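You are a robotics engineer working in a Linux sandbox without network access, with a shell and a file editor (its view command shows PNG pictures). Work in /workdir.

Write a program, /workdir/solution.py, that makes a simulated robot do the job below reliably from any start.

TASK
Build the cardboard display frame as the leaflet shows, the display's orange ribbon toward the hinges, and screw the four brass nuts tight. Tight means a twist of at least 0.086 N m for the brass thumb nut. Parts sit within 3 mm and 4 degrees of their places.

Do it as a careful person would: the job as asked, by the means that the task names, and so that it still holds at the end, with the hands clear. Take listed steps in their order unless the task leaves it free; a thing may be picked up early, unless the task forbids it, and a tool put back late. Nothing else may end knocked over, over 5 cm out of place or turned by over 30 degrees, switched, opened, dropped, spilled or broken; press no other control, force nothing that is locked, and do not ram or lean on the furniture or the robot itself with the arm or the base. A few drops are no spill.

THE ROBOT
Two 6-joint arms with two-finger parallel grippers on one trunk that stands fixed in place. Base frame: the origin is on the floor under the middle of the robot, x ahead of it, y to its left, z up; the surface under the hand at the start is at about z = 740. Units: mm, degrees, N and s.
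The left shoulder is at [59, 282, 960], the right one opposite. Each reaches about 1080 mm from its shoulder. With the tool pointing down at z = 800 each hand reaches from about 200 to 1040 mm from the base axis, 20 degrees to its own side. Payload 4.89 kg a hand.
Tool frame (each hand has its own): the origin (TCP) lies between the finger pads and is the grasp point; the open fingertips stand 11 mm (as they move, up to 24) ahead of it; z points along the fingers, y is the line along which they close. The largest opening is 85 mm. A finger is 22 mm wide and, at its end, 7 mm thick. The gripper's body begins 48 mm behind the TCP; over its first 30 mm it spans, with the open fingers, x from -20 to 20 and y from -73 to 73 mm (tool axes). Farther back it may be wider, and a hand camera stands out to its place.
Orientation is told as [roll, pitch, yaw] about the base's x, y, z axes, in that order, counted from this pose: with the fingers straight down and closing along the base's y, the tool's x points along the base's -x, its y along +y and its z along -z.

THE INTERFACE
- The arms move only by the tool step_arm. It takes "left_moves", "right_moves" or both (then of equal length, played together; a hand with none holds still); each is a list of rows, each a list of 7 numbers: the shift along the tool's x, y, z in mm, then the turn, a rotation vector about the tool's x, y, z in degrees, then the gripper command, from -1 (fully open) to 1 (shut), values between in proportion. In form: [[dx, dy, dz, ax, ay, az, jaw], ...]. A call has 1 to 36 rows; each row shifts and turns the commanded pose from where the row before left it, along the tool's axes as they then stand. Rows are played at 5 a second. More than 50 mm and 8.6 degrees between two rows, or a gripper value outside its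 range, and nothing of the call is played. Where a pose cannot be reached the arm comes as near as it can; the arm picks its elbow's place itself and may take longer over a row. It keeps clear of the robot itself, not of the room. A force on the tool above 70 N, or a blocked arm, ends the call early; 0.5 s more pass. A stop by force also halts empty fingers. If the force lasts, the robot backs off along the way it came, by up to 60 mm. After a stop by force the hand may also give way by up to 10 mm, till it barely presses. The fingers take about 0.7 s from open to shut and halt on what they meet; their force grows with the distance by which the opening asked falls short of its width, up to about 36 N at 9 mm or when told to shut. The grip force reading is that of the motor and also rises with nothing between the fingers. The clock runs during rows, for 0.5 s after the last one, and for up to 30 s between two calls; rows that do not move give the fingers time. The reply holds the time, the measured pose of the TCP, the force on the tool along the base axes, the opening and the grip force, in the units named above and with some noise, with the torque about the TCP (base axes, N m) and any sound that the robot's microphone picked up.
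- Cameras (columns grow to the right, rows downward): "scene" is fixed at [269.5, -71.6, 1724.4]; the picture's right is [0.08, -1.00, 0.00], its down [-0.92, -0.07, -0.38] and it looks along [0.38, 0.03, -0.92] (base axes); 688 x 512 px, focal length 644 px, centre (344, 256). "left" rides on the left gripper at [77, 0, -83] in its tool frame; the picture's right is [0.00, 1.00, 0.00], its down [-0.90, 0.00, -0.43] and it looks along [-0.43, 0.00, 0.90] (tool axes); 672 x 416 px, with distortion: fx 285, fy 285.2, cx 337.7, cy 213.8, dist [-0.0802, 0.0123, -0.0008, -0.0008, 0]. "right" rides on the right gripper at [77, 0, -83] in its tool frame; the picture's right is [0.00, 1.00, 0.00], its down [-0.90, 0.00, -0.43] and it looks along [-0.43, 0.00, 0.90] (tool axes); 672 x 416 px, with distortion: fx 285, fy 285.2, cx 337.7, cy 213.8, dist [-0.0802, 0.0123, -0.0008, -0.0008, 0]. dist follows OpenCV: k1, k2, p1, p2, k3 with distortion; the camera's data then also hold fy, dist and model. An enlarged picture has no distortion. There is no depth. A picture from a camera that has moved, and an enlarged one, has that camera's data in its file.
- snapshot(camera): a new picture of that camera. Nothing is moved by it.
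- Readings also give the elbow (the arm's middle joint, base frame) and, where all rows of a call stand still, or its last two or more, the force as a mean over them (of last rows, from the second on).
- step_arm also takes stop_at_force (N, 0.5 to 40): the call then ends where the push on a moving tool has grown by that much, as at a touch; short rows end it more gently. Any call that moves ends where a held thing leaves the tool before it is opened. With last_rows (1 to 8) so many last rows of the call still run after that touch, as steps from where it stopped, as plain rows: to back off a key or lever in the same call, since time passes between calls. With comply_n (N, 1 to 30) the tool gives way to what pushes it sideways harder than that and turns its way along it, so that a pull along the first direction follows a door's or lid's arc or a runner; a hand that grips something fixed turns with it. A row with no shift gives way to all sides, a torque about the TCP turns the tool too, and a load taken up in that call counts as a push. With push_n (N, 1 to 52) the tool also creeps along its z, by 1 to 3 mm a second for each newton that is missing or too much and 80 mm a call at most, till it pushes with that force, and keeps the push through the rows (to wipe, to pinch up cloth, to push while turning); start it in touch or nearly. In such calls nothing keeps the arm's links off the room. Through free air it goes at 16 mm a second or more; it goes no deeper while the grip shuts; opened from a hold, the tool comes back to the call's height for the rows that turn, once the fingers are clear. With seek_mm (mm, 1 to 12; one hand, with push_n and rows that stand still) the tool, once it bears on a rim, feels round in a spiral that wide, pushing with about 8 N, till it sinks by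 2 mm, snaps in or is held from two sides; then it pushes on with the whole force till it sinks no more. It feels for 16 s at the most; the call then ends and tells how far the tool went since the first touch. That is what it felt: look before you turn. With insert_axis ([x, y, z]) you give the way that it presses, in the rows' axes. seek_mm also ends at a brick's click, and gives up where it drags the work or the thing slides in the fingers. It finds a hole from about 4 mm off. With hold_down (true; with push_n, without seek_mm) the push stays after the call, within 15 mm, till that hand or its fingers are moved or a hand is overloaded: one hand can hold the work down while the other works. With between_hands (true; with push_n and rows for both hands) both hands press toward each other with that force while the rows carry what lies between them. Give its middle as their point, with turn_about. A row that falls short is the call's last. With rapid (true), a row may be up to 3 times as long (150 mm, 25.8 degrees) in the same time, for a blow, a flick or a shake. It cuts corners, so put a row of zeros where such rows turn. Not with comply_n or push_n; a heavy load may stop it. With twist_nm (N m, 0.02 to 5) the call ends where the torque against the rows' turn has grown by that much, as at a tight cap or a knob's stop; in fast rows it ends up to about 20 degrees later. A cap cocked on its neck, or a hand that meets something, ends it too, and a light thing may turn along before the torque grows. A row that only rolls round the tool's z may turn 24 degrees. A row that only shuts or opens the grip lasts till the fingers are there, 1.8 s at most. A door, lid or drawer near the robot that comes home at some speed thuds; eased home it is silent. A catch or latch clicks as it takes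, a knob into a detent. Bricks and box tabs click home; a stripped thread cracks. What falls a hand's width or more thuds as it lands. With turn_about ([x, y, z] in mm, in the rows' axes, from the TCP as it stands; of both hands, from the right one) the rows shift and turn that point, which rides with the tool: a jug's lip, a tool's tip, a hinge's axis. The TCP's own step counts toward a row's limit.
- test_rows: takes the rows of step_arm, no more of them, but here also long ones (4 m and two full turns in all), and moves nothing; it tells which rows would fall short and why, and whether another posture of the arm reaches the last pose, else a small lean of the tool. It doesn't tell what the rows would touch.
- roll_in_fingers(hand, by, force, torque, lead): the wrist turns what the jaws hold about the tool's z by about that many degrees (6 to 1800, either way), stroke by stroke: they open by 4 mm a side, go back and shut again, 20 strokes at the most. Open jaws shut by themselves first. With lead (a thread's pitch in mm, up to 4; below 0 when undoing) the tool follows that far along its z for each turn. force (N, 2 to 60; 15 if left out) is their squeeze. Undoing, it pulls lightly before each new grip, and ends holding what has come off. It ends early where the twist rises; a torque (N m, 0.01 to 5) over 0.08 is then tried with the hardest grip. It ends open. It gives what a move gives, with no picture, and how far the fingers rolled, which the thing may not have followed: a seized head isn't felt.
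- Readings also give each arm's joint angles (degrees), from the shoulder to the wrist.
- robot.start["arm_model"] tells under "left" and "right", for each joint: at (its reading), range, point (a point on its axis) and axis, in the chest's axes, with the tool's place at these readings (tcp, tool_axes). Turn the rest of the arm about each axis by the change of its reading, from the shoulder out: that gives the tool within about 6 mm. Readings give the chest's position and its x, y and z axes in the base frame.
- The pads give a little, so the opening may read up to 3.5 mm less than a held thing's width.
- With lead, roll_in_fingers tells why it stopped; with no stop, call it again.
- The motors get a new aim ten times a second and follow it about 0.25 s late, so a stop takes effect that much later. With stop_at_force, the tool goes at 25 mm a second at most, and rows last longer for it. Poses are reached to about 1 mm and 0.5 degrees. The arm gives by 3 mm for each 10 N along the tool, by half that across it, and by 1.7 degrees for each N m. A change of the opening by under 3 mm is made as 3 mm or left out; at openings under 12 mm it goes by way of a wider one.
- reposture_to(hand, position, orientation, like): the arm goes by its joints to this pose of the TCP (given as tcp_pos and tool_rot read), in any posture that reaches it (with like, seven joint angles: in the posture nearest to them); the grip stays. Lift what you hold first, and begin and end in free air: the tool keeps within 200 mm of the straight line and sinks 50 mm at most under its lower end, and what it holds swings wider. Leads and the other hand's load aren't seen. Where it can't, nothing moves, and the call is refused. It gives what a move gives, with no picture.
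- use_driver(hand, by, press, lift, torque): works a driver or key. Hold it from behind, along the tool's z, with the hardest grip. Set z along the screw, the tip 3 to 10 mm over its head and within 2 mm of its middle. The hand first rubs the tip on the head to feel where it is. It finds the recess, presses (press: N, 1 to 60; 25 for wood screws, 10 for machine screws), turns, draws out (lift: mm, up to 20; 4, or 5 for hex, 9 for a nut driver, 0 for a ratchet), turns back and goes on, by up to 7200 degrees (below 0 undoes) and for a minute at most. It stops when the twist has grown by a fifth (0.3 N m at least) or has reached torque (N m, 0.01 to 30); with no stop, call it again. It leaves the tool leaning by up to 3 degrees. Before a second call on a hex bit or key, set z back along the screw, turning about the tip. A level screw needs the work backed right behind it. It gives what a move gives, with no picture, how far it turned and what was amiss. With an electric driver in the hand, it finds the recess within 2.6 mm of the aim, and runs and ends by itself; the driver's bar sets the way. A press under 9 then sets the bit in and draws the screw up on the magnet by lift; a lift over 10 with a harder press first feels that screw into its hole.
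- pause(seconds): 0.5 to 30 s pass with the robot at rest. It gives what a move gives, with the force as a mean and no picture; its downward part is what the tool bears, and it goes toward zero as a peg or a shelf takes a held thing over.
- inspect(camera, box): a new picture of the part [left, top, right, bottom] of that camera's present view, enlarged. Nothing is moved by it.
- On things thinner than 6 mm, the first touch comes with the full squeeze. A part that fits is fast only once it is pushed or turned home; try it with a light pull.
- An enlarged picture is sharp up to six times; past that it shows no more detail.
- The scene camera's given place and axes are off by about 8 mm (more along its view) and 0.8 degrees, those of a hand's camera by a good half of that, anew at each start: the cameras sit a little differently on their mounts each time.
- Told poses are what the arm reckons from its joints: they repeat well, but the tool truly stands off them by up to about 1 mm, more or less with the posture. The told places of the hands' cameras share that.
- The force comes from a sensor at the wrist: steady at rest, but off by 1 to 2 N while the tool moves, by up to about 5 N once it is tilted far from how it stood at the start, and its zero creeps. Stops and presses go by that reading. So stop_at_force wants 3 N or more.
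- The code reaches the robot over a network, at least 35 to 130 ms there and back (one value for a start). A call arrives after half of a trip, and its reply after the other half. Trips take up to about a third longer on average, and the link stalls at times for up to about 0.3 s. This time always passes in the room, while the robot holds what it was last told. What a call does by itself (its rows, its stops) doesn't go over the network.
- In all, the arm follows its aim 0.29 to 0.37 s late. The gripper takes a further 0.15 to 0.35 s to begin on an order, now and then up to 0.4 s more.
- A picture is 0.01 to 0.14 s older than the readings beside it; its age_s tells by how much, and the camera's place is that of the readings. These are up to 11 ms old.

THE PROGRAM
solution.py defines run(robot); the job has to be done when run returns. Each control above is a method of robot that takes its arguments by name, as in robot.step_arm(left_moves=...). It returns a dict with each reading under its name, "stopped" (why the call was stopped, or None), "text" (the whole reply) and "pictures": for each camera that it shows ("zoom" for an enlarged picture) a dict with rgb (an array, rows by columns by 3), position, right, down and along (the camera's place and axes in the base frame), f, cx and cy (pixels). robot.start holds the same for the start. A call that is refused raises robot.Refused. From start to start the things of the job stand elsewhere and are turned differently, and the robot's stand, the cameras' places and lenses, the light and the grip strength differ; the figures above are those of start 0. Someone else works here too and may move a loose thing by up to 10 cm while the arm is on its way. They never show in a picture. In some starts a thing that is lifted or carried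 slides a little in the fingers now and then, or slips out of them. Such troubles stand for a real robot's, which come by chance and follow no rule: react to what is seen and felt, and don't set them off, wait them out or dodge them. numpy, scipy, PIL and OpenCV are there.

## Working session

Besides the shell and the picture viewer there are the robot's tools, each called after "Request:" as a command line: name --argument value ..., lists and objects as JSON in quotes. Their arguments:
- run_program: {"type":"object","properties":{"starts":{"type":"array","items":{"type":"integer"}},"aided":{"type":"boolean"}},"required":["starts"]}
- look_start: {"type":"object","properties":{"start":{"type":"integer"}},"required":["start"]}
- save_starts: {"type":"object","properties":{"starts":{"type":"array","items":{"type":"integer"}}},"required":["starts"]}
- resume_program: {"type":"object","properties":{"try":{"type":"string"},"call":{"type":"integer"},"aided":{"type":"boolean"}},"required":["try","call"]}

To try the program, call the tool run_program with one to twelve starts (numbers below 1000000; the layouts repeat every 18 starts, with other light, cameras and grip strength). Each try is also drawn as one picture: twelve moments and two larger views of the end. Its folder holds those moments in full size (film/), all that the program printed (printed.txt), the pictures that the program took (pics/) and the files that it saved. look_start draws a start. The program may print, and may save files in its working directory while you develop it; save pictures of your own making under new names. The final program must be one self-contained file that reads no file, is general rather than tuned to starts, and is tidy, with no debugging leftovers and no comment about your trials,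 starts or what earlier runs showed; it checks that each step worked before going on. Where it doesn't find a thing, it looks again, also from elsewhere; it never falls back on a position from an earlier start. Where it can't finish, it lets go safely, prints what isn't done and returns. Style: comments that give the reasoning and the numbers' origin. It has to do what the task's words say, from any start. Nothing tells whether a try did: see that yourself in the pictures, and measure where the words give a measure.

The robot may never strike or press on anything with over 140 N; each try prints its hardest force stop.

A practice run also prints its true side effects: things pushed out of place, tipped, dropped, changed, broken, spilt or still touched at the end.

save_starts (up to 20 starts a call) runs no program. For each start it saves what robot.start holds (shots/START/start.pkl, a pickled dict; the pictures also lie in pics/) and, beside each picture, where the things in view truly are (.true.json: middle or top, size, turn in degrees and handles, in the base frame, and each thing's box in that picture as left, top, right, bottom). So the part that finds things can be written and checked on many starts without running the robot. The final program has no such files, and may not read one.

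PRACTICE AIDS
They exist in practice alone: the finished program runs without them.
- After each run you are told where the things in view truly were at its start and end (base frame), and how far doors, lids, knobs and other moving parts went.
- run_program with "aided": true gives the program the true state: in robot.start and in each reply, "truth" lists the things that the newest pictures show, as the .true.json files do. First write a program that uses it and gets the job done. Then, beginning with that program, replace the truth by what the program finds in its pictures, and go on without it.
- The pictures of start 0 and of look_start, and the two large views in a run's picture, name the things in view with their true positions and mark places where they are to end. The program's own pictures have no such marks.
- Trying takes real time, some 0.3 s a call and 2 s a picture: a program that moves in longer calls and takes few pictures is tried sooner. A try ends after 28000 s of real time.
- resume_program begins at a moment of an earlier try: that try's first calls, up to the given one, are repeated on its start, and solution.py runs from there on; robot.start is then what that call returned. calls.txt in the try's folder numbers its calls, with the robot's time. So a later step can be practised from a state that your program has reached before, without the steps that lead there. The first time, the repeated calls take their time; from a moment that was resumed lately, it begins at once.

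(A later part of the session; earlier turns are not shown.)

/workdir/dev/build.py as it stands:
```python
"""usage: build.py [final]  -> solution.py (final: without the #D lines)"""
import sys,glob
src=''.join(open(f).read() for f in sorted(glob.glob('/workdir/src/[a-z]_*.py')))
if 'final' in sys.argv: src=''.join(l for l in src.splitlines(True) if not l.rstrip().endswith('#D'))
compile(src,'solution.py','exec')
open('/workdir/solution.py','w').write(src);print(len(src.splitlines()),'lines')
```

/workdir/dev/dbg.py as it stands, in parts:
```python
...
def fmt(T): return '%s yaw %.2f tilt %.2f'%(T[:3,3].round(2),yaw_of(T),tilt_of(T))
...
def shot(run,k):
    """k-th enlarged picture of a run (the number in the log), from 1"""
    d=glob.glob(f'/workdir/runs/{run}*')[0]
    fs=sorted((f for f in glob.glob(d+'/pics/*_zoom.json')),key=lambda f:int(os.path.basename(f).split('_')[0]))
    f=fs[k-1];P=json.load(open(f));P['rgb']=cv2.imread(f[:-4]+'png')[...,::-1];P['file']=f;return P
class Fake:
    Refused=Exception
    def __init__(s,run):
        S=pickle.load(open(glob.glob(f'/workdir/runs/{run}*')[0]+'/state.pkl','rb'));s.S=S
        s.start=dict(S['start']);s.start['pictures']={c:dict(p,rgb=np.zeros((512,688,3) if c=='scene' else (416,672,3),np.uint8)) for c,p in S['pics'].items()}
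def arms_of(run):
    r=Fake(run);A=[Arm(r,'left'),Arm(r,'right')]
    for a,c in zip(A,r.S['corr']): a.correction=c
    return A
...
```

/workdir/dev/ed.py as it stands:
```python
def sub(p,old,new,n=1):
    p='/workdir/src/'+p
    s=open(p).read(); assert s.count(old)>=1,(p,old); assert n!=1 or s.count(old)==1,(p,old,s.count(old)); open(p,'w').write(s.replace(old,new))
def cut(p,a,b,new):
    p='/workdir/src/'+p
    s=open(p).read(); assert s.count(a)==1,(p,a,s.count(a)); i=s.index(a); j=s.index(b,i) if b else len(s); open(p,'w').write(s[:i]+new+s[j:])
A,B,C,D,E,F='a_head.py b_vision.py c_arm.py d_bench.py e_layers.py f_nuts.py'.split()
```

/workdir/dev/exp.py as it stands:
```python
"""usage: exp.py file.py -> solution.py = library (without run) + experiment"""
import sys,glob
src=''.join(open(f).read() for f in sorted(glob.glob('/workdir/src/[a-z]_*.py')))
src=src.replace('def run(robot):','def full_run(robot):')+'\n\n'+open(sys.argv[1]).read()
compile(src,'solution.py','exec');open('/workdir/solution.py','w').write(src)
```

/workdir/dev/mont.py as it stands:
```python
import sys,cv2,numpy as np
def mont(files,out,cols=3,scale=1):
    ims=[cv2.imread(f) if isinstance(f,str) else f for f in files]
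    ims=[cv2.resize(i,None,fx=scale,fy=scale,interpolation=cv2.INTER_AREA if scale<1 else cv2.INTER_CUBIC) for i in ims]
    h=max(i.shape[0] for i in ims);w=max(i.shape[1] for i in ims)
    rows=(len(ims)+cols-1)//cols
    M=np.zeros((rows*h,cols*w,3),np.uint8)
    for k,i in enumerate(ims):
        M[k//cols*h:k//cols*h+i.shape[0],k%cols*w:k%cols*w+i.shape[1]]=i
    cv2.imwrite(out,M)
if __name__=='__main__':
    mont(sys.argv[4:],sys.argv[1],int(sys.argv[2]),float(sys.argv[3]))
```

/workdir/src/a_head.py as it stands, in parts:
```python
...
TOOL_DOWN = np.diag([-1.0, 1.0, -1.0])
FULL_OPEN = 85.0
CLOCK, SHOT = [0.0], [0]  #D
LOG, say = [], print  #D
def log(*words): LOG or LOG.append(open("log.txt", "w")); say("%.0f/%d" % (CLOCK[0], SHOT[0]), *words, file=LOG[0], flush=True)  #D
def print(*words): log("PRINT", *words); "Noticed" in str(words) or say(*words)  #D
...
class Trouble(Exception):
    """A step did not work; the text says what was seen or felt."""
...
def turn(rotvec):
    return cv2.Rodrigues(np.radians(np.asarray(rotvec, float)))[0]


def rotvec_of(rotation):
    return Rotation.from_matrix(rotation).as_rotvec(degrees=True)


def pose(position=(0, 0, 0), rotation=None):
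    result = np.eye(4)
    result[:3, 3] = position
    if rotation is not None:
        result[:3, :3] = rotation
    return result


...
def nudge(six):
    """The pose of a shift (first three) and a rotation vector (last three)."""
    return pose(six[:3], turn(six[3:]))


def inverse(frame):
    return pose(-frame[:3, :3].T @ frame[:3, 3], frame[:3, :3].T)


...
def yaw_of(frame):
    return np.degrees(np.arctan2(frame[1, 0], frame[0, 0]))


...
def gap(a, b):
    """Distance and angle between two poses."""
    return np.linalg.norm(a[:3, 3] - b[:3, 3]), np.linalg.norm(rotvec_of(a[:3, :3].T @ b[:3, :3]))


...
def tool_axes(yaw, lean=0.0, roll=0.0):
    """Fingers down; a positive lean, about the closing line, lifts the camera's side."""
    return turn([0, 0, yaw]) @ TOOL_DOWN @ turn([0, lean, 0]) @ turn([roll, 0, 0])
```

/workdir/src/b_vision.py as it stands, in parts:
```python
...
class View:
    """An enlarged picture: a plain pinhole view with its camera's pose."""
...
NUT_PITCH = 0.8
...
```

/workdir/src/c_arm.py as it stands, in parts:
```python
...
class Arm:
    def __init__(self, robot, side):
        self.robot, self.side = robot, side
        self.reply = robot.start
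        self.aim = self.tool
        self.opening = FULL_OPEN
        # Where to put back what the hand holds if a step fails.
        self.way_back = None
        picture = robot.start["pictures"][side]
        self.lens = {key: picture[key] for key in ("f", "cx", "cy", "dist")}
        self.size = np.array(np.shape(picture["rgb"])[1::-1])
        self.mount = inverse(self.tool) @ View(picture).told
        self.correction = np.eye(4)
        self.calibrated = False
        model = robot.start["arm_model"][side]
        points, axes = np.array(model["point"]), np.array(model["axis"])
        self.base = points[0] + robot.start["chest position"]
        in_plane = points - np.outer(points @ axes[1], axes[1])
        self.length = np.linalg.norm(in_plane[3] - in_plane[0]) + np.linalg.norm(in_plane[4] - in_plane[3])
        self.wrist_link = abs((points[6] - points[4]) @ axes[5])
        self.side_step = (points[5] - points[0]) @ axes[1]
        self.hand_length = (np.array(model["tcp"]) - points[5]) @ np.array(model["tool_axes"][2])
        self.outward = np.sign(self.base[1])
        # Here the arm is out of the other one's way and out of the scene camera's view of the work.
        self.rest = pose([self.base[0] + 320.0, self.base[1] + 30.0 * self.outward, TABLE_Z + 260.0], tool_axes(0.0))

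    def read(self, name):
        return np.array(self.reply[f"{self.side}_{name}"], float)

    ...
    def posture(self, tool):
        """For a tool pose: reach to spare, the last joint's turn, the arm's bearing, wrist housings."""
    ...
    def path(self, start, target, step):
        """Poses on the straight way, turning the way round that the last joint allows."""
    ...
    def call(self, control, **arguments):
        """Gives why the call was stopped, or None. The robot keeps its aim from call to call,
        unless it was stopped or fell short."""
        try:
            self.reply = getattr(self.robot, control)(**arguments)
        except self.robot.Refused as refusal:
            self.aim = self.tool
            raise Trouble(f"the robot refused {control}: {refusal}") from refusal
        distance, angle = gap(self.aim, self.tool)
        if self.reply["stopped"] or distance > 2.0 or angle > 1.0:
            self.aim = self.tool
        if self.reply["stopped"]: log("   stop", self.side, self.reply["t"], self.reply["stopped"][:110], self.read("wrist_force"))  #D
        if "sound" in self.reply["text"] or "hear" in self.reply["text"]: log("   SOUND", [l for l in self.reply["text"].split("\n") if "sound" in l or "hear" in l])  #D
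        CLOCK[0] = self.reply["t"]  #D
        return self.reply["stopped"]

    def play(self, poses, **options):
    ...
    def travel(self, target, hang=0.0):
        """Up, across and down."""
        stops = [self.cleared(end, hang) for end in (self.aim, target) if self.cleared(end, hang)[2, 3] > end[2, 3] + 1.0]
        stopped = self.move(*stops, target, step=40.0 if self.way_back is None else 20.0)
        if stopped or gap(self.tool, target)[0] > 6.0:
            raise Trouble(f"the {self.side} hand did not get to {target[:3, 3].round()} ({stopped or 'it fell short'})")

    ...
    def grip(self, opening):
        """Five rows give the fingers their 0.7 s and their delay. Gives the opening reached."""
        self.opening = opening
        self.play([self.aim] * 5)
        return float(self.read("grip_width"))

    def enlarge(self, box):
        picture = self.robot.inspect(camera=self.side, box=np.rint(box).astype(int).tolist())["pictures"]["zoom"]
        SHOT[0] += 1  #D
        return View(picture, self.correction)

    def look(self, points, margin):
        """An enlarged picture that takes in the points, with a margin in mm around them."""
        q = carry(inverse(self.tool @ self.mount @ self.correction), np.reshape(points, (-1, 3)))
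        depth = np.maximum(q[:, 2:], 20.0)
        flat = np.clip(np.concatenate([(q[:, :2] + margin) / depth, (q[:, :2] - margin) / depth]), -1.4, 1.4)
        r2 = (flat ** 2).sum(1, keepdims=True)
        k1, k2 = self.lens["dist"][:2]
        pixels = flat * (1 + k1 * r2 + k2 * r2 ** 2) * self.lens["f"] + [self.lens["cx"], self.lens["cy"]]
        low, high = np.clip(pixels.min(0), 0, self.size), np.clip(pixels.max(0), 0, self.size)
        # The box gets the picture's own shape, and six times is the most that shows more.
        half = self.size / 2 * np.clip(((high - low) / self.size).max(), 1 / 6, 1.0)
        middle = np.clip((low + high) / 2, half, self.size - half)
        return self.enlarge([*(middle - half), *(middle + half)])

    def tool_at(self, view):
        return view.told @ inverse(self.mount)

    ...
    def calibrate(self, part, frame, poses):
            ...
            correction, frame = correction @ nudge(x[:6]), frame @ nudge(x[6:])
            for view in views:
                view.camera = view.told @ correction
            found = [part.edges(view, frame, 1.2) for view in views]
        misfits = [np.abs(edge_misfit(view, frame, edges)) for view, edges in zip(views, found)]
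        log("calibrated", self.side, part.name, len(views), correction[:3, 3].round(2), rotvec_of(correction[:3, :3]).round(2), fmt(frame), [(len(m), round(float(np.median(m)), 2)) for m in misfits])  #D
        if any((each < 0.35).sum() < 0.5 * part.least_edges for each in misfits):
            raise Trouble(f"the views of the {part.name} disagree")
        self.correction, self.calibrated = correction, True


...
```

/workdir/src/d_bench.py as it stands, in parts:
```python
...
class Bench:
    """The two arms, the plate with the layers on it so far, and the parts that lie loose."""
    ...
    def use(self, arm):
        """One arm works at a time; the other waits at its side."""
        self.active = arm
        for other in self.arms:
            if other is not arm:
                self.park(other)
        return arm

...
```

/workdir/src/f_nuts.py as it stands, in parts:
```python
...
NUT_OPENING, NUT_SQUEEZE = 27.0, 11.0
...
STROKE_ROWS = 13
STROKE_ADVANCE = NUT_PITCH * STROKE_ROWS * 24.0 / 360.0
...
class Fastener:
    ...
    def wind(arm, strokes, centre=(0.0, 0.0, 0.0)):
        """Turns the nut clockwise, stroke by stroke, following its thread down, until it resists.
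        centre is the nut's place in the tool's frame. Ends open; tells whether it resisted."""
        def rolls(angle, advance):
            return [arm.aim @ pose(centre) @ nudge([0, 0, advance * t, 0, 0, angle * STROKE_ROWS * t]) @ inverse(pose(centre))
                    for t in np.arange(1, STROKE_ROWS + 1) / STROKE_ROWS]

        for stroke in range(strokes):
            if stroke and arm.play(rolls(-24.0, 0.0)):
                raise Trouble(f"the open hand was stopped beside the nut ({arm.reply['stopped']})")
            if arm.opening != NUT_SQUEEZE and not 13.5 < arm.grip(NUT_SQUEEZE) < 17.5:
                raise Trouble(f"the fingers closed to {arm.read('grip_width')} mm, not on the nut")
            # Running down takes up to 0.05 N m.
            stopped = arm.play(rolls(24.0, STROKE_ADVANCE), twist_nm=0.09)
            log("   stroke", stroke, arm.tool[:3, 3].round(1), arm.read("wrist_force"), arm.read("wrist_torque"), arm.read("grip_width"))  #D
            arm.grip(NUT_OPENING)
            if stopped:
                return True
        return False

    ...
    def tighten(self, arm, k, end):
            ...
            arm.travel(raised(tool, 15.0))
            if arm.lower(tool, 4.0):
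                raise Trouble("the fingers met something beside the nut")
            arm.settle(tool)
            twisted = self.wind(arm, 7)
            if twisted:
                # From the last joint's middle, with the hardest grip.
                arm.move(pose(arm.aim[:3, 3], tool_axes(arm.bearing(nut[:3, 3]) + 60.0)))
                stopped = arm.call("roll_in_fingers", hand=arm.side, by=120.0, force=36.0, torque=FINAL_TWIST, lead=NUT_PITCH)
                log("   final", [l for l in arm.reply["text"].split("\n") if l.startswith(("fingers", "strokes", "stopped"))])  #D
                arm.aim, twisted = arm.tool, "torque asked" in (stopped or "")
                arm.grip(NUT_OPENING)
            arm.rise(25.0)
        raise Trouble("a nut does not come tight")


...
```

```bash
cd /workdir && cut -c1-250 runs/023_start4/log.txt
```

```text
431/9 overview plate [642.84 -66.62 744.03] yaw -44.20 tilt 0.05
431/9 spots [[729.0, -268.0], [415.0, -101.0], [499.0, -161.0], [641.0, -307.0], [339.0, -153.0], [248.0, -239.0]]
438/12    joint [624.87 -72.19 746.11] yaw -43.86 tilt 0.00 share 0.82
438/12 plate right [624.87 -72.19 746.11] yaw -43.86 tilt 0.00 share 0.82
443/16 nut right [ 712.74 -273.19  746.49] yaw 0.01 tilt 1.45 share 0.92 miss 0.5 [ 712.9 -273.4  750.5]
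444/17    over nut [ 712.44 -272.94  746.45] yaw 0.01 tilt 1.31 share 0.98 tool [ 712.74 -273.19  767.52] yaw -135.00 tilt 180.00 put lean 0.0
447/17    TRUTH before [ 712. -272.  746.] in tool [-0.42  1.48 21.61]
450/17    TRUTH after [ 713. -273.  746.] in tool [-0.42  0.07 21.5 ]
451/18    nut held [-2.02 -0.92 21.88] yaw -135.21 tilt 178.47 share 1.00 was [-0.07  0.   21.05] free [-2.55 -0.9  22.52] yaw -135.21 tilt 178.44 w 15.6 18.7
456/19    near studs [-0.36  0.39  0.  ] share 1.00
456/20    nut held [-2.02 -0.87 21.93] yaw -135.20 tilt 177.90 share 0.96 was [-2.02 -0.92 21.88] free [-2.04 -0.87 21.96] yaw -135.20 tilt 177.66 w 15.6 18.6
457/20    stop right 458.9 stopped in row 4 (right hand): the force on the tool changed by as much as was asked; the commanded pose now l [0.4 0.1 2.1]
459/20    on stud 3 touched True sunk 2.54 [ 0.18 -0.39] [0.4 0.1 2.1]
462/20    stroke 0 [598.8  -2.1 797.3] [0.  0.3 0.4] [ 0.03 -0.02  0.01] 15.6
468/20    TRUTH before [599.  -2. 775.] in tool [-0.32 -1.82 22.7 ]
470/20    TRUTH after [598.  -3. 775.] in tool [-1.18 -0.55 22.8 ]
473/20    stroke 1 [597.4  -1.3 796.9] [-2.8  2.5  4.5] [-0.03  0.01  0.01] 16.0
478/21    nut on stud 3 [ 0.65 -0.4  27.98] yaw 43.87 tilt 0.84 share 0.94 off expected [ 2.06 -1.24 -0.98]
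481/24    joint [619.86 -74.92 746.01] yaw -48.58 tilt 0.00 share 0.75
481/24 plate right [619.86 -74.92 746.01] yaw -48.58 tilt 0.00 share 0.75
487/28 nut right [ 395.4  -106.83  746.29] yaw -0.01 tilt 0.66 share 0.94 miss 0.3 [ 395.5 -106.6  749.2]
489/29    over nut [ 395.31 -106.39  746.27] yaw 0.00 tilt 1.49 share 0.99 tool [ 395.4  -106.83  767.32] yaw -90.00 tilt 180.00 put lean 0.0
492/29    TRUTH before [ 394. -105.  746.] in tool [-1.87  1.72 22.11]
494/29    TRUTH after [ 396. -105.  746.] in tool [-1.92 -0.38 22.01]
495/30    nut held [-3.15 -0.91 22.35] yaw -89.77 tilt 177.94 share 1.00 was [-0.54  0.   21.74] free [-3.49 -0.88 22.76] yaw -89.76 tilt 177.92 w 16.0 20.3
499/31    near studs [-0.09  0.53  0.  ] share 1.00
499/32    nut held [-3.34 -0.88 22.57] yaw -89.76 tilt 177.91 share 0.98 was [-3.15 -0.91 22.35] free [-3.49 -0.87 22.74] yaw -89.76 tilt 177.97 w 16.0 21.1
501/32    stop right 502.6 stopped in row 4 (right hand): the force on the tool changed by as much as was asked; the commanded pose now l [ 0.  -0.2  1.9]
503/32    on stud 2 touched True sunk 2.57 [0.31 0.22] [ 0.  -0.2  1.9]
506/32    stroke 0 [554.4 -42.  797.6] [0.  0.8 0.4] [-0.13  0.02  0.  ] 15.6
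511/32    TRUTH before [553. -43. 775.] in tool [-1.81 -1.73 23.21]
511/32    TRUTH before [601.  -3. 774.] in tool [ 46.82 -40.97  23.87]
514/32    TRUTH after [553. -44. 775.] in tool [-1.63 -0.58 23.21]
514/32    TRUTH after [600.  -4. 774.] in tool [ 45.93 -39.92  23.95]
517/32    stroke 1 [554.  -41.4 797.5] [-3.5  1.3  3.9] [ 0.02 -0.07  0.01] 16.0
522/33    nut on stud 2 [ 1.14  0.98 27.65] yaw 48.54 tilt 1.78 share 0.96 off expected [ 1.97 -1.34 -1.28]
525/36    joint [620.58 -77.79 746.28] yaw -50.73 tilt 0.00 share 0.69
525/36 plate right [620.58 -77.79 746.28] yaw -50.73 tilt 0.00 share 0.69
530/40 nut right [ 480.13 -166.08  746.9 ] yaw -0.01 tilt 0.49 share 0.95 miss 0.3 [ 480.2 -165.8  748.8]
532/41    over nut [ 480.02 -166.47  746.86] yaw -0.01 tilt 1.41 share 0.97 tool [ 480.13 -166.08  767.93] yaw -120.00 tilt 180.00 put lean 0.0
536/41    TRUTH before [ 479. -165.  746.] in tool [-0.64  1.37 21.5 ]
539/41    TRUTH after [ 480. -165.  746.] in tool [-1.23  0.55 21.5 ]
540/42    nut held [-2.63 -0.93 21.63] yaw -119.76 tilt 177.90 share 1.00 was [ 0.04  0.   20.64] free [-3.24 -0.9  22.35] yaw -119.76 tilt 177.98 w 15.6 18.2
544/43    near studs [ 0.25 -0.18  0.  ] share 1.00
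544/44    nut held [-2.39 -0.91 21.19] yaw -119.77 tilt 179.11 share 0.90 was [-2.63 -0.93 21.63] free [-2.09 -0.91 20.81] yaw -119.77 tilt 179.28 w 15.6 18.8
546/44    stop right 548.1 stopped in row 4 (right hand): the force on the tool changed by as much as was asked; the commanded pose now l [0.  0.3 2.1]
548/44    on stud 0 touched True sunk 2.17 [ 0.11 -0.45] [0.  0.3 2.1]
551/44    stroke 0 [ 690.9 -110.9  797.1] [-1.   0.8 -0.2] [-0.1   0.01  0.02] 15.6
556/44    TRUTH before [ 690. -111.  776.] in tool [-1.02 -1.62 21.3 ]
559/44    TRUTH after [ 690. -112.  776.] in tool [-0.94 -0.42 21.4 ]
562/44    stroke 1 [ 690.7 -110.7  796.8] [-1.3  1.2  1.1] [-0.02 -0.08  0.  ] 16.0
567/45    nut on stud 0 [ 3.28  0.43 27.12] yaw 50.77 tilt 2.80 share 0.91 off expected [ 1.75 -1.52 -2.21]
570/48    joint [625.17 -78.06 745.99] yaw -52.46 tilt 0.00 share 0.66
570/48 plate right [625.17 -78.06 745.99] yaw -52.46 tilt 0.00 share 0.66
576/52 nut right [ 624.95 -312.55  746.63] yaw 0.03 tilt 0.76 share 0.92 miss 0.4 [ 625.2 -313.   749. ]
578/53    over nut [ 624.66 -312.53  746.6 ] yaw 0.04 tilt 1.34 share 1.00 tool [ 624.95 -312.55  767.66] yaw -165.00 tilt 180.00 put lean 0.0
582/53    TRUTH before [ 624. -311.  746.] in tool [ 0.83  1.31 20.61]
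584/53    TRUTH after [ 624. -312.  746.] in tool [ 1.1   0.34 20.6 ]
586/54    nut held [-0.66 -0.91 21.01] yaw -164.73 tilt 178.03 share 1.00 was [ 0.6  0.  20. ] free [-1.26 -0.88 21.74] yaw -164.73 tilt 178.02 w 15.6 18.8
591/55    near studs [-0.13  0.52  0.  ] share 1.00
591/56    nut held [-0.86 -0.88 21.25] yaw -164.73 tilt 177.80 share 0.94 was [-0.66 -0.91 21.01] free [-1.01 -0.88 21.44] yaw -164.73 tilt 177.73 w 15.6 18.6
593/56    stop right 594.7 stopped in row 4 (right hand): the force on the tool changed by as much as was asked; the commanded pose now l [-0.2  0.2  1.2]
595/56    on stud 1 touched True sunk 2.54 [0.13 0.47] [-0.2  0.2  1.2]
598/56    stroke 0 [ 642.9 -150.3  796.2] [-0.3  0.7 -0.4] [-0.09 -0.06  0.01] 15.6
609/56    stroke 1 [ 642.1 -149.5  796.3] [-2.6  1.6  4.2] [0.1  0.06 0.02] 16.0
614/57    nut on stud 1 [-0.04  0.57 27.03] yaw 52.50 tilt 2.52 share 0.94 off expected [ 1.55 -1.38 -2.03]
622/60    joint [627.07 -77.52 745.6 ] yaw -52.70 tilt 0.01 share 0.65
622/60 plate right [627.07 -77.52 745.6 ] yaw -52.70 tilt 0.01 share 0.65
626/60    stop left 628.8 stopped in row 11 (left hand): the force on the tool changed by as much as was asked; the commanded pose now l [-2.1  0.2  0.8]
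629/60 holder left True [579.6 -12.4 784.4] yaw -142.70 tilt 134.70 vs [577.87 -12.92 785.75] yaw -142.70 tilt 135.00
631/63    joint [627.38 -77.28 745.47] yaw -52.68 tilt 0.01 share 0.59
631/63 plate right [627.38 -77.28 745.47] yaw -52.68 tilt 0.01 share 0.59
633/64    nut on stud 0 [-0.52 -0.69 29.15] yaw 52.67 tilt 1.51 share 0.93 off expected [-0.87 -0.    2.15]
644/64    stroke 0 [ 693.1 -110.9  795.7] [-1.7  2.7  1.4] [-0.03  0.    0.01] 15.6
655/64    stroke 1 [ 692.1 -111.5  794.2] [-2.9  0.5  2.7] [0.   0.06 0.01] 15.6
666/64    stroke 2 [ 693.1 -111.2  793.4] [-0.2  3.6  3.1] [ 0.11 -0.05  0.01] 16.0
678/64    stroke 3 [ 692.8 -111.6  791.5] [-1.6  2.7  1.9] [-0.04 -0.02  0.01] 15.6
688/64    stroke 4 [ 693.1 -111.4  790.3] [1.6 2.3 1.4] [-0.01 -0.03  0.01] 15.6
696/64    stop right 698.5 stopped in row 12 (right hand): the torque grew by the amount asked; the commanded pose is now the measured on [-0.2 -0.4  0.8]
698/64    stroke 5 [ 692.2 -111.4  789.5] [-0.2 -0.4  0.8] [-0.01 -0.03 -0.07] 16.0
705/64    stop right 718.9 the twist at the wrist rose to the torque asked for [-0.7  0.2  1.2]
719/64    final ['fingers rolled: 16.0', 'strokes: 2', 'stopped: the twist at the wrist rose to the torque asked for']
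724/67    joint [626.02 -78.73 746.12] yaw -53.87 tilt 0.00 share 0.60
724/67 plate right [626.02 -78.73 746.12] yaw -53.87 tilt 0.00 share 0.60
726/68    nut on stud 0 [-0.09 -0.22 25.53] yaw 53.88 tilt 1.59 share 0.91 off expected [-0.23 -0.06 -1.47]
727/71    joint [625.81 -78.62 745.79] yaw -53.87 tilt 0.00 share 0.60
727/71 plate right [625.81 -78.62 745.79] yaw -53.87 tilt 0.00 share 0.60
728/72    nut on stud 1 [-0.33 -0.24 28.52] yaw 53.88 tilt 1.94 share 0.97 off expected [-0.39  0.12  1.52]
738/72    stroke 0 [ 640.5 -150.4  794.9] [0.3 2.6 2.5] [ 0.12 -0.09  0.01] 15.6
749/72    stroke 1 [ 640.1 -151.1  793.3] [-3.4  1.   3.2] [0.01 0.12 0.02] 15.6
760/72    stroke 2 [ 640.3 -151.1  792.1] [-0.1  3.4  1.5] [-0.08 -0.01  0.02] 16.0
771/72    stroke 3 [ 640.2 -151.3  790. ] [-2.7  1.   0.5] [ 0.02 -0.04  0.02] 15.6
782/72    stroke 4 [ 640.2 -151.2  789.6] [0.2 0.4 2.9] [0.04 0.01 0.01] 16.0
790/72    stop right 790.6 stopped in row 2 (right hand): the torque grew by the amount asked; the commanded pose is now the measured one [ 0.5 -0.2  0.9]
791/72    stroke 5 [ 640.  -151.3  789.5] [ 0.5 -0.2  0.9] [ 0.01 -0.03 -0.02] 15.6
796/72    stop right 811.7 the twist at the wrist rose to the torque asked for [-0.1  0.1  0.8]
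812/72    final ['fingers rolled: 78.0', 'strokes: 3', 'stopped: the twist at the wrist rose to the torque asked for']
820/75    joint [626.44 -78.85 745.99] yaw -53.78 tilt 0.00 share 0.60
820/75 plate right [626.44 -78.85 745.99] yaw -53.78 tilt 0.00 share 0.60
821/76    nut on stud 1 [ 0.06 -0.01 25.17] yaw 53.79 tilt 1.83 share 0.91 off expected [ 0.03 -0.05 -1.83]
830/79    joint [625.3  -76.9  746.26] yaw -53.78 tilt 0.00 share 0.55
830/79 plate left [625.3  -76.9  746.26] yaw -53.78 tilt 0.00 share 0.55
835/79    stop right 837.9 stopped in row 11 (right hand): the force on the tool changed by as much as was asked; the commanded pose now  [1.7 1.9 2. ]
838/79 holder right True [ 673.2 -143.4  785.3] yaw 36.00 tilt 134.80 vs [ 673.27 -142.41  786.41] yaw 36.22 tilt 135.00
840/82    joint [625.03 -76.94 746.14] yaw -53.72 tilt 0.00 share 0.49
840/82 plate left [625.03 -76.94 746.14] yaw -53.72 tilt 0.00 share 0.49
842/83    nut on stud 2 [ 0.36 -0.16 29.01] yaw 53.72 tilt 1.64 share 0.92 off expected [ 0.08 -0.39  2.01]
856/83    stroke 0 [559.7 -41.5 795.9] [ 0.3 -3.1  2.7] [ 0.02 -0.11  0.02] 15.6
867/83    stroke 1 [558.5 -40.7 794.4] [-3.2 -0.4  3. ] [ 0.01 -0.04  0.02] 16.0
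878/83    stroke 2 [559.5 -41.1 793. ] [ 0.1 -3.4  2.7] [ 0.05 -0.07  0.01] 15.6
889/83    stroke 3 [559.6 -41.4 792. ] [ 0.6 -3.3  2.1] [-0.05 -0.06  0.01] 15.6
900/83    stroke 4 [558.8 -40.7 790.1] [ 0.2 -0.7  0.2] [ 0.05 -0.03  0.01] 16.0
908/83    stop left 909.0 stopped in row 5 (left hand): the torque grew by the amount asked; the commanded pose is now the measured one [ 0.5 -2.   0.8]
909/83    stroke 5 [559.6 -41.2 789.8] [ 0.5 -2.   0.8] [ 0.05  0.03 -0.07] 15.6
912/83    stop left 926.1 the twist at the wrist rose to the torque asked for [-0.7 -0.8  0.3]
926/83    final ['fingers rolled: 17.0', 'strokes: 2', 'stopped: the twist at the wrist rose to the torque asked for']
931/86    joint [625.37 -76.74 746.48] yaw -53.43 tilt 0.00 share 0.48
931/86 plate left [625.37 -76.74 746.48] yaw -53.43 tilt 0.00 share 0.48
933/87    nut on stud 2 [-0.1  -0.5  25.36] yaw 53.44 tilt 1.59 share 0.92 off expected [-0.46 -0.21 -1.64]
934/90    joint [625.4  -77.18 746.31] yaw -53.41 tilt 0.00 share 0.48
934/90 plate left [625.4  -77.18 746.31] yaw -53.41 tilt 0.00 share 0.48
935/91    nut on stud 3 [ 0.15 -0.28 27.78] yaw 53.41 tilt 1.37 share 0.96 off expected [-0.14 -0.29  0.78]
949/91    stroke 0 [610.2  -4.2 794. ] [ 0.  -0.4  2.6] [ 0.03 -0.06  0.01] 15.6
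961/91    stroke 1 [610.7  -4.2 792.1] [0.1 2.8 2.5] [ 0.02 -0.04  0.01] 16.0
972/91    stroke 2 [611.   -4.3 791.2] [0.7 1.8 2.9] [ 0.08 -0.1   0.02] 15.6
982/91    stroke 3 [610.3  -4.4 789.2] [ 0.4 -0.4  0.8] [ 0.06 -0.08  0.01] 16.0
990/91    stop left 992.1 stopped in row 11 (left hand): the torque grew by the amount asked; the commanded pose is now the measured one [ 0.4 -1.3  0.3]
992/91    stroke 4 [609.8  -3.9 789.2] [ 0.4 -1.3  0.3] [ 0.1  -0.11  0.03] 15.6
1018/91    final ['fingers rolled: 120.0', 'strokes: 3']
1023/94    joint [623.84 -77.71 746.26] yaw -52.45 tilt 0.00 share 0.49
1023/94 plate left [623.84 -77.71 746.26] yaw -52.45 tilt 0.00 share 0.49
1024/95    nut on stud 3 [ 0.06 -0.43 25.91] yaw 52.46 tilt 1.16 share 0.94 off expected [-0.3  -0.31 -1.09]
1035/95    stop left 1036.3 stopped in row 5 (left hand): the torque grew by the amount asked; the commanded pose is now the measured one [ 0.7 -1.5  0.2]
1036/95    stroke 0 [607.2  -5.  792.6] [ 0.7 -1.5  0.2] [ 0.05 -0.02 -0.06] 15.6
1040/95    stop left 1053.4 the twist at the wrist rose to the torque asked for [-0.1 -0.6 -0.1]
1053/95    final ['fingers rolled: 17.0', 'strokes: 2', 'stopped: the twist at the wrist rose to the torque asked for']
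1059/98    joint [624.15 -77.83 746.55] yaw -52.36 tilt 0.00 share 0.49
1059/98 plate left [624.15 -77.83 746.55] yaw -52.36 tilt 0.00 share 0.49
1060/99    nut on stud 3 [-0.24 -0.47 25.02] yaw 52.36 tilt 1.27 share 0.96 off expected [-0.52 -0.1  -1.98]
1070/99 end
1070/99 PRINT tight {0, 1, 2, 3}
```

```bash
cd /workdir && cat > /tmp/a.py <<'EOF'
exec(open('/workdir/dev/dbg.py').read())
run='022_start4';A=arms_of(run);arm=A[1]
print(arm.mount.round(4));print({k:v for k,v in Fake(run).S['pics']['right'].items()})
for k in (200,203,204,205,206,207,208,209):
    P=shot(run,k);v=View(P,arm.correction);t=arm.tool_at(v)
    print(k,{a:b for a,b in P.items() if a not in('rgb','file')},fmt(t),rotvec_of(TOOL_DOWN.T@turn([0,0,-yaw_of(t)-180])@t[:3,:3]).round(2))
EOF
python /tmp/a.py
```

```text
[[  0.0002  -0.9022  -0.4312  76.1   ]
 [  1.       0.0003  -0.0001  -1.    ]
 [  0.0002  -0.4312   0.9022 -82.2   ]
 [  0.       0.       0.       1.    ]]
{'position': array([ 550.7, -447.1, 1111.1]), 'right': array([-0.0002,  1.    , -0.0002]), 'down': array([0.9022, 0.0003, 0.4312]), 'along': array([ 0.4312, -0.0001, -0.9022]), 'f': 285.0, 'cx': 337.7, 'cy': 213.8, 'fy': 285.2, 'dist': array([-0.0802,  0.0123, -0.0008, -0.0008,  0.    ]), 'model': 'radial', 'age_s': 0.028}
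200 {'position': [570.6, -21.0, 953.0], 'right': [0.6923, 0.7216, 0.0006], 'down': [0.6536, -0.6273, 0.4235], 'along': [0.3059, -0.2927, -0.9059], 'f': 384.1, 'cx': 319.1, 'cy': 264.5, 'age_s': 0.033} [625.73 -72.43 870.15] yaw 136.18 tilt 179.50 [-0.05  0.49  0.  ]
203 {'position': [376.7, -182.1, 938.2], 'right': [-0.9708, 0.2401, 0.0055], 'down': [0.219, 0.8755, 0.4308], 'along': [0.0986, 0.4194, -0.9024], 'f': 376.1, 'cx': 325.8, 'cy': 221.1, 'age_s': 0.024} [ 393.55 -107.91  855.97] yaw -103.90 tilt 179.67 [-0.33  0.03  0.  ]
204 {'position': [376.7, -182.0, 938.2], 'right': [-0.9707, 0.2405, 0.0054], 'down': [0.2193, 0.8754, 0.4308], 'along': [0.0988, 0.4193, -0.9024], 'f': 1701.3, 'cx': 315.7, 'cy': 281.7, 'age_s': 0.037} [ 393.59 -107.82  855.97] yaw -103.93 tilt 179.68 [-0.32  0.03  0.  ]
205 {'position': [396.5, -184.9, 873.1], 'right': [-1.0, -0.0023, 0.0061], 'down': [0.0006, 0.9024, 0.4309], 'along': [-0.0064, 0.4309, -0.9024], 'f': 1565.4, 'cx': 294.9, 'cy': 15.4, 'age_s': 0.031} [ 394.83 -108.83  790.88] yaw -89.88 tilt 179.64 [-0.36  0.02  0.  ]
206 {'position': [396.0, -184.9, 878.9], 'right': [-1.0, -0.0016, 0.005], 'down': [0.0006, 0.9022, 0.4312], 'along': [-0.0052, 0.4312, -0.9022], 'f': 1348.0, 'cx': 287.9, 'cy': -95.6, 'age_s': 0.032} [ 394.46 -108.8   796.71] yaw -89.92 tilt 179.70 [-0.3 -0.  -0. ]
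207 {'position': [634.5, -44.3, 903.7], 'right': [0.013, -0.9999, -0.0029], 'down': [-0.9045, -0.013, 0.4264], 'along': [-0.4264, -0.003, -0.9045], 'f': 1695.7, 'cx': 285.6, 'cy': -0.3, 'age_s': 0.046} [558.86 -46.05 821.09] yaw 0.73 tilt 179.66 [ 0.15  0.31 -0.  ]
208 {'position': [634.4, -44.3, 903.7], 'right': [0.0128, -0.9999, -0.0028], 'down': [-0.9045, -0.0128, 0.4264], 'along': [-0.4264, -0.003, -0.9046], 'f': 1373.4, 'cx': 296.9, 'cy': -120.8, 'age_s': 0.026} [558.76 -46.04 821.09] yaw 0.72 tilt 179.66 [ 0.15  0.31 -0.  ]
209 {'position': [606.1, 13.8, 920.1], 'right': [0.7517, -0.6595, 0.001], 'down': [-0.5946, -0.6771, 0.4337], 'along': [-0.2853, -0.3266, -0.9011], 'f': 1682.3, 'cx': 286.0, 'cy': 105.3, 'age_s': 0.031} [556.58 -44.29 838.11] yaw 48.73 tilt 179.83 [-0.07 -0.16 -0.  ]
```

```bash
cd /workdir && cat > /tmp/x.py <<'EOF'
def run(robot):
    bench=Bench(robot)
    for arm in bench.arms:
        bench.use(arm)
        say(arm.side,'start mount',arm.mount[:3,3].round(2))
        for p,yaw in (((450,100,900),0),((450,100,900),90),((450,100,900),-90),((450,100,900),150),((700,100,900),0),((450,300,900),0),((450,100,1000),0)):
            arm.travel(pose(np.array(p)*[1,arm.outward,1],tool_axes(yaw)))
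            t0=arm.tool
            r=robot.inspect(camera=arm.side,box=[300,180,412,250]);v=View(r['pictures']['zoom'])
            m=inverse(t0)@v.told
            arm.reply=robot.pause(seconds=0.5);t1=arm.tool
            r=robot.snapshot(camera=arm.side);v2=View(r['pictures'][arm.side])
            say(p,yaw,m[:3,3].round(2),rotvec_of(arm.mount[:3,:3].T@m[:3,:3]).round(2),'moved',(inverse(t0)@t1)[:3,3].round(2),'snap',(inverse(t1)@v2.told)[:3,3].round(2))
    say(list(r.keys()))
EOF
python dev/exp.py /tmp/x.py
```

```text
(no output)
```

Request:
run_program --starts '[4]' --aided true

```text
start 4: the program ran to its end; ended at 73 s after 58 calls; force stops 0; side effects: none; picture: runs/024_start4/film.png
truly, at the start (base frame, mm): oak back plate middle [628.0, -64.0, 756.0], turned -44.0 degrees; brown spacer sheet middle [426.0, -8.0, 754.0], turned -47.0 degrees; brown spacer sheet middle [837.0, -128.0, 754.0], turned -41.0 degrees; white frame sheet middle [766.0, -211.0, 754.0], turned -42.0 degrees; white frame sheet middle [509.0, 65.0, 754.0], turned -47.0 degrees; green bezel sheet middle [591.0, 138.0, 754.0], turned -48.0 degrees; display panel middle [725.0, 6.0, 747.0], turned -54.0 degrees; brass thumb nut middle [479.0, -165.0, 746.0], turned -100.0 degrees; brass thumb nut middle [394.0, -105.0, 746.0], turned -57.0 degrees; brass thumb nut middle [712.0, -272.0, 746.0], turned -60.0 degrees; brass thumb nut middle [624.0, -311.0, 746.0], turned -87.0 degrees; sheet rest middle [509.0, 65.0, 746.0], turned -48.0 degrees; frame leaflet middle [826.0, 136.0, 873.0], turned -46.0 degrees; mailer left front ear middle [833.0, -496.0, 741.0], turned to -0.0 degrees (shut 90.0, open 0.0); mailer left inner wall middle [839.0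, -379.0, 741.0], turned to 0.0 degrees (shut 90.0, open 0.0); mailer left wall top middle [863.0, -403.0, 741.0], turned to 0.0 degrees (shut 90.0, open 0.0)
truly, at the end (base frame, mm): oak back plate middle [628.0, -64.0, 756.0], turned -44.0 degrees; brown spacer sheet middle [426.0, -8.0, 754.0], turned -47.0 degrees; brown spacer sheet middle [837.0, -128.0, 754.0], turned -41.0 degrees; white frame sheet middle [766.0, -211.0, 754.0], turned -42.0 degrees; white frame sheet middle [509.0, 65.0, 754.0], turned -47.0 degrees; green bezel sheet middle [591.0, 138.0, 754.0], turned -48.0 degrees; display panel middle [725.0, 6.0, 747.0], turned -54.0 degrees; brass thumb nut middle [479.0, -165.0, 746.0], turned -100.0 degrees; brass thumb nut middle [394.0, -105.0, 746.0], turned -57.0 degrees; brass thumb nut middle [712.0, -272.0, 746.0], turned -60.0 degrees; brass thumb nut middle [624.0, -311.0, 746.0], turned -87.0 degrees; peg strip middle [552.0, -148.0, 747.0], turned -45.0 degrees; sheet rest middle [509.0, 65.0, 746.0], turned -48.0 degrees; door middle [440.0, 793.0, 999.0], turned to 0.0 degrees (shut 0.0, open 100.0); sheet rest middle [801.0, -170.0, 746.0], turned -40.0 degrees
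truly, parts that move: mailer left front ear turns from 90 (shut) to 0 (open) degrees: -0 at the start, -0 to -0 on the way, -0 at the end; mailer left inner wall turns from 90 (shut) to 0 (open) degrees: 0 at the start, 0 to 0 on the way, 0 at the end; mailer left wall top turns from 90 (shut) to 0 (open) degrees: 0 at the start, 0 to 0 on the way, 0 at the end; door turns from 0 (shut) to 100 (open) degrees: 0 at the start, 0 to 0 on the way, 0 at the end
left start mount [ 77.5   0.5 -83.3]
(450, 100, 900) 0 [ 77.35   0.65 -83.23] [ 0.01 -0.03 -0.02] moved [-0.1  0.3  0. ] snap [ 77.3   0.6 -83.2]
(450, 100, 900) 90 [ 76.6    0.41 -83.  ] [ 0.03  0.01 -0.02] moved [0. 0. 0.] snap [ 76.6    0.48 -83.  ]
(450, 100, 900) -90 [ 77.45  -0.56 -82.93] [-0.03  0.11 -0.01] moved [0. 0. 0.] snap [ 77.45  -0.62 -82.93]
(450, 100, 900) 150 [ 76.24   0.03 -83.07] [0.05 0.01 0.02] moved [0. 0. 0.] snap [ 76.21   0.04 -83.07]
(700, 100, 900) 0 [ 77.44   0.29 -82.76] [-0.03  0.07 -0.04] moved [ 0.2 -0.1 -0.2] snap [ 77.4    0.22 -82.8 ]
(450, 300, 900) 0 [ 77.05   0.64 -83.14] [0.05 0.08 0.01] moved [-0.4 -0.3 -0.2] snap [ 77.04   0.53 -82.87]
(450, 100, 1000) 0 [ 77.2    0.42 -82.9 ] [ 0.03 -0.06 -0.06] moved [-0.1  0.5  0.1] snap [ 77.24   0.53 -82.97]
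right start mount [ 76.1  -1.  -82.2]
(450, 100, 900) 0 [ 76.1   -0.99 -82.3 ] [0.03 0.01 0.03] moved [ 0.1 -0.2 -0.1] snap [ 76.2  -1.1 -82.3]
(450, 100, 900) 90 [ 77.96  -0.62 -81.94] [ 0.09 -0.05  0.03] moved [0. 0. 0.] snap [ 77.96  -0.66 -81.94]
(450, 100, 900) -90 [ 75.91   0.86 -82.27] [0.07 0.06 0.03] moved [0. 0. 0.] snap [ 75.91   0.79 -82.37]
(450, 100, 900) 150 [ 77.96   0.56 -82.2 ] [0.11 0.05 0.06] moved [0. 0. 0.] snap [ 78.01   0.51 -82.3 ]
(700, 100, 900) 0 [ 76.23  -1.3  -82.2 ] [0.01 0.01 0.02] moved [ 0.1 -0.  -0.2] snap [ 76.28  -1.27 -82.23]
(450, 300, 900) 0 [ 76.31  -1.32 -82.07] [ 0.04 -0.09 -0.08] moved [ 0.   0.2 -0.1] snap [ 76.2   -1.28 -82.  ]
(450, 100, 1000) 0 [ 76.05  -1.17 -82.53] [0.06 0.06 0.07] moved [-0.  -0.4 -0.2] snap [ 76.2   -1.08 -82.  ]
['stopped', 'text', 'taken', 'truth', 'pictures']
```

```bash
cd /workdir && cat > /tmp/e.py <<'EOF'
exec(open('/workdir/dev/ed.py').read())
cut(C,'    def enlarge(self','    def look(self','''    def enlarge(self, box):
        """A picture's told place strays from the tool's by a mm or so with the posture. The hand
        moves by the tool's readings, so the place is reckoned from these, once they are at rest."""
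        if not self.at_rest:
            self.call("pause", seconds=0.5)
        picture = self.robot.inspect(camera=self.side, box=np.rint(box).astype(int).tolist())["pictures"]["zoom"]
        axes = np.array([picture["right"], picture["down"], picture["along"]]).T
        position = self.read("tcp_pos") + axes @ self.mount[:3, :3].T @ self.mount[:3, 3]
        SHOT[0] += 1  #D
        with open("poses.txt", "a") as file: say(SHOT[0], *position, file=file)  #D
        return View({**picture, "position": position}, self.correction)

''')
sub(C,'''        distance, angle = gap(self.aim, self.tool)
        if self.reply''','''        self.at_rest = control == "pause"
        distance, angle = gap(self.aim, self.tool)
        if self.reply''')
sub(C,'''        self.aim = self.tool
        self.opening = FULL_OPEN
''','''        self.aim, self.at_rest = self.tool, True
        self.opening = FULL_OPEN
''')
sub(C,'''        self.calibrated = False
''','')
sub(C,'''self.correction, self.calibrated = correction, True''','''self.correction = correction''')
cut(F,'        def rolls(angle','            log("   stroke"','''        start, angles = arm.aim @ pose(centre), 24.0 * np.arange(STROKE_ROWS + 1)
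        for stroke in range(strokes):
            depths = stroke * STROKE_ADVANCE + NUT_PITCH * angles / 360.0
            if stroke:
                # The way back starts from where the hand truly is, so that errors do not add up.
                arm.aim = arm.tool
                if arm.play([start @ nudge([0, 0, depths[0], 0, 0, angle]) @ inverse(pose(centre)) for angle in angles[::-1]]):
                    raise Trouble(f"the open hand was stopped beside the nut ({arm.reply['stopped']})")
            if arm.opening != NUT_SQUEEZE and not 13.5 < arm.grip(NUT_SQUEEZE) < 17.5:
                raise Trouble(f"the fingers closed to {arm.read('grip_width')} mm, not on the nut")
            forward = [start @ nudge([0, 0, depth, 0, 0, angle]) @ inverse(pose(centre)) for depth, angle in zip(depths, angles)]
            # Running down takes up to 0.05 N m.
            stopped = arm.play(forward, twist_nm=0.09)
''')
sub(F,'by=120.0, force=36.0','by=360.0, force=36.0')
EOF
python /tmp/e.py; python dev/build.py; python dev/names.py | grep -v "unused local"
python - <<'EOF'
s=open('/workdir/dev/dbg.py').read()
s=s.replace("P['file']=f;return P","P['file']=f\n    if os.path.exists(d+'/poses.txt'):\n        for l in open(d+'/poses.txt'):\n            w=l.split()\n            if int(w[0])==k: P['position']=[float(x) for x in w[1:]]\n    return P")
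open('/workdir/dev/dbg.py','w').write(s)
EOF
```

```text
1724 lines
unused globals {'run'}
max line 135
```

Request:
run_program --starts '[8,2,15]'

```text
start 8: the program ran to its end; ended at 2070 s after 1778 calls; force stops 0; side effects: none; picture: runs/025_start8/film.png
truly, at the start (base frame, mm): oak back plate middle [660.0, -40.0, 756.0], turned -45.0 degrees; brown spacer sheet middle [447.0, 16.0, 754.0], turned -49.0 degrees; brown spacer sheet middle [853.0, -95.0, 754.0], turned -46.0 degrees; white frame sheet middle [776.0, -173.0, 754.0], turned -47.0 degrees; white frame sheet middle [532.0, 86.0, 754.0], turned -49.0 degrees; green bezel sheet middle [617.0, 156.0, 754.0], turned -50.0 degrees; display panel middle [735.0, 24.0, 747.0], turned -39.0 degrees; brass thumb nut middle [674.0, -177.0, 746.0], turned 77.0 degrees; brass thumb nut middle [600.0, -216.0, 746.0], turned 9.0 degrees; brass thumb nut middle [590.0, -85.0, 746.0], turned 120.0 degrees; brass thumb nut middle [487.0, -112.0, 746.0], turned -148.0 degrees; mailer left inner wall middle [874.0, -344.0, 741.0], turned to 0.0 degrees (shut 90.0, open 0.0); mailer left front ear middle [869.0, -461.0, 741.0], turned to -0.0 degrees (shut 90.0, open 0.0); mailer left wall top middle [898.0, -368.0, 741.0], turned to 0.0 degrees (shut 90.0, open 0.0); sheet rest middle [532.0, 86.0, 746.0], turned -50.0 degrees; mailer left outer wall middle [923.0, -392.0, 741.0], turned to -0.0 degrees (shut 90.0, open 0.0)
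truly, at the end (base frame, mm): oak back plate middle [659.0, -40.0, 756.0], turned -45.0 degrees; brown spacer sheet middle [653.0, -45.0, 749.0], turned -46.0 degrees; brown spacer sheet middle [653.0, -45.0, 752.0], turned -46.0 degrees; white frame sheet middle [653.0, -46.0, 760.0], turned -45.0 degrees; white frame sheet middle [653.0, -46.0, 756.0], turned -45.0 degrees; green bezel sheet middle [653.0, -46.0, 763.0], turned -45.0 degrees; display panel middle [653.0, -45.0, 754.0], turned -46.0 degrees; brass thumb nut middle [627.0, 25.0, 771.0], turned -137.0 degrees; brass thumb nut middle [600.0, -216.0, 746.0], turned 9.0 degrees; brass thumb nut middle [590.0, -85.0, 746.0], turned 120.0 degrees; brass thumb nut middle [487.0, -112.0, 746.0], turned -148.0 degrees; door middle [475.0, 829.0, 999.0], turned to 0.0 degrees (shut 0.0, open 100.0)
truly, parts that move: mailer left inner wall turns from 90 (shut) to 0 (open) degrees: 0 at the start, 0 to 0 on the way, 0 at the end; mailer left front ear turns from 90 (shut) to 0 (open) degrees: -0 at the start, -0 to -0 on the way, -0 at the end; mailer left wall top turns from 90 (shut) to 0 (open) degrees: 0 at the start, 0 to 0 on the way, 0 at the end; mailer left outer wall turns from 90 (shut) to 0 (open) degrees: -0 at the start, -0 to -0 on the way, -0 at the end; door turns from 0 (shut) to 100 (open) degrees: 0 at the start, 0 to 0 on the way, 0 at the end
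Not done: screw 3 of the nuts tight.

start 2: the program ran to its end; ended at 1087 s after 729 calls; force stops 0; side effects: none; picture: runs/025_start2/film.png
truly, at the start (base frame, mm): oak back plate middle [665.0, -120.0, 756.0], turned -43.0 degrees; brown spacer sheet middle [461.0, -44.0, 754.0], turned -47.0 degrees; brown spacer sheet middle [849.0, -206.0, 754.0], turned -41.0 degrees; white frame sheet middle [778.0, -291.0, 754.0], turned -42.0 degrees; white frame sheet middle [544.0, 28.0, 754.0], turned -48.0 degrees; green bezel sheet middle [627.0, 101.0, 754.0], turned -48.0 degrees; display panel middle [749.0, -6.0, 747.0], turned -19.0 degrees; brass thumb nut middle [634.0, -223.0, 754.0], turned 126.0 degrees; brass thumb nut middle [636.0, -323.0, 746.0], turned -16.0 degrees; brass thumb nut middle [651.0, -287.0, 746.0], turned -31.0 degrees; brass thumb nut middle [491.0, -187.0, 746.0], turned -136.0 degrees; sheet rest middle [544.0, 28.0, 746.0], turned -49.0 degrees; frame leaflet middle [886.0, 104.0, 873.0], turned -47.0 degrees; peg strip middle [575.0, -185.0, 747.0], turned -40.0 degrees; sheet rest middle [814.0, -248.0, 746.0], turned -40.0 degrees; mailer left inner wall middle [874.0, -414.0, 741.0], turned to 0.0 degrees (shut 90.0, open 0.0)
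truly, at the end (base frame, mm): oak back plate middle [667.0, -122.0, 756.0], turned -44.0 degrees; brown spacer sheet middle [662.0, -127.0, 749.0], turned -44.0 degrees; brown spacer sheet middle [662.0, -127.0, 752.0], turned -44.0 degrees; white frame sheet middle [662.0, -127.0, 756.0], turned -44.0 degrees; white frame sheet middle [662.0, -128.0, 759.0], turned -44.0 degrees; green bezel sheet middle [662.0, -128.0, 763.0], turned -44.0 degrees; display panel middle [663.0, -128.0, 754.0], turned -44.0 degrees; brass thumb nut middle [591.0, -102.0, 771.0], turned -82.0 degrees; brass thumb nut middle [689.0, -197.0, 771.0], turned 161.0 degrees; brass thumb nut middle [732.0, -152.0, 771.0], turned 71.0 degrees; brass thumb nut middle [635.0, -58.0, 771.0], turned 33.0 degrees; door middle [475.0, 758.0, 999.0], turned to 0.0 degrees (shut 0.0, open 100.0); peg strip middle [575.0, -185.0, 747.0], turned -40.0 degrees
truly, parts that move: mailer left inner wall turns from 90 (shut) to 0 (open) degrees: 0 at the start, 0 to 0 on the way, 0 at the end; door turns from 0 (shut) to 100 (open) degrees: 0 at the start, 0 to 0 on the way, 0 at the end; mailer left wall top turns from 90 (shut) to 0 (open) degrees: 0 at the start, 0 to 0 on the way, 0 at the end; mailer left outer wall turns from 90 (shut) to 0 (open) degrees: -0 at the start, -0 to -0 on the way, -0 at the end
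The frame is built and its four nuts are tight.

start 15: the program ran to its end; ended at 1077 s after 729 calls; force stops 0; side effects: none; picture: runs/025_start15/film.png
truly, at the start (base frame, mm): oak back plate middle [745.0, 35.0, 756.0], turned -47.0 degrees; brown spacer sheet middle [519.0, 87.0, 754.0], turned -49.0 degrees; brown spacer sheet middle [890.0, -85.0, 754.0], turned -42.0 degrees; white frame sheet middle [817.0, -168.0, 754.0], turned -43.0 degrees; white frame sheet middle [605.0, 156.0, 754.0], turned -50.0 degrees; green bezel sheet middle [802.0, 180.0, 753.0], turned 135.0 degrees; display panel middle [880.0, 85.0, 747.0], turned 138.0 degrees; brass thumb nut middle [756.0, -205.0, 746.0], turned -118.0 degrees; brass thumb nut middle [568.0, -83.0, 746.0], turned 72.0 degrees; brass thumb nut middle [637.0, -110.0, 746.0], turned -112.0 degrees; brass thumb nut middle [652.0, -88.0, 746.0], turned -174.0 degrees; sheet rest middle [605.0, 156.0, 746.0], turned -51.0 degrees; sheet rest middle [853.0, -126.0, 746.0], turned -41.0 degrees; peg strip middle [659.0, -37.0, 747.0], turned -43.0 degrees; frame leaflet middle [959.0, 267.0, 873.0], turned -46.0 degrees; mailer left inner wall middle [945.0, -273.0, 741.0], turned to 0.0 degrees (shut 90.0, open 0.0)
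truly, at the end (base frame, mm): oak back plate middle [747.0, 31.0, 756.0], turned -51.0 degrees; brown spacer sheet middle [741.0, 26.0, 749.0], turned -51.0 degrees; brown spacer sheet middle [741.0, 26.0, 752.0], turned -51.0 degrees; white frame sheet middle [741.0, 25.0, 756.0], turned -51.0 degrees; white frame sheet middle [741.0, 25.0, 759.0], turned -51.0 degrees; green bezel sheet middle [741.0, 25.0, 763.0], turned 129.0 degrees; display panel middle [742.0, 26.0, 754.0], turned -51.0 degrees; brass thumb nut middle [760.0, -46.0, 771.0], turned 83.0 degrees; brass thumb nut middle [808.0, -7.0, 771.0], turned 166.0 degrees; brass thumb nut middle [721.0, 98.0, 771.0], turned -11.0 degrees; brass thumb nut middle [674.0, 59.0, 771.0], turned -174.0 degrees; sheet rest middle [605.0, 156.0, 746.0], turned -51.0 degrees
truly, parts that move: mailer left inner wall turns from 90 (shut) to 0 (open) degrees: 0 at the start, 0 to 0 on the way, 0 at the end; mailer left front ear turns from 90 (shut) to 0 (open) degrees: -0 at the start, -0 to -0 on the way, -0 at the end; mailer left wall top turns from 90 (shut) to 0 (open) degrees: 0 at the start, 0 to 0 on the way, 0 at the end
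The frame is built and its four nuts are tight.
```

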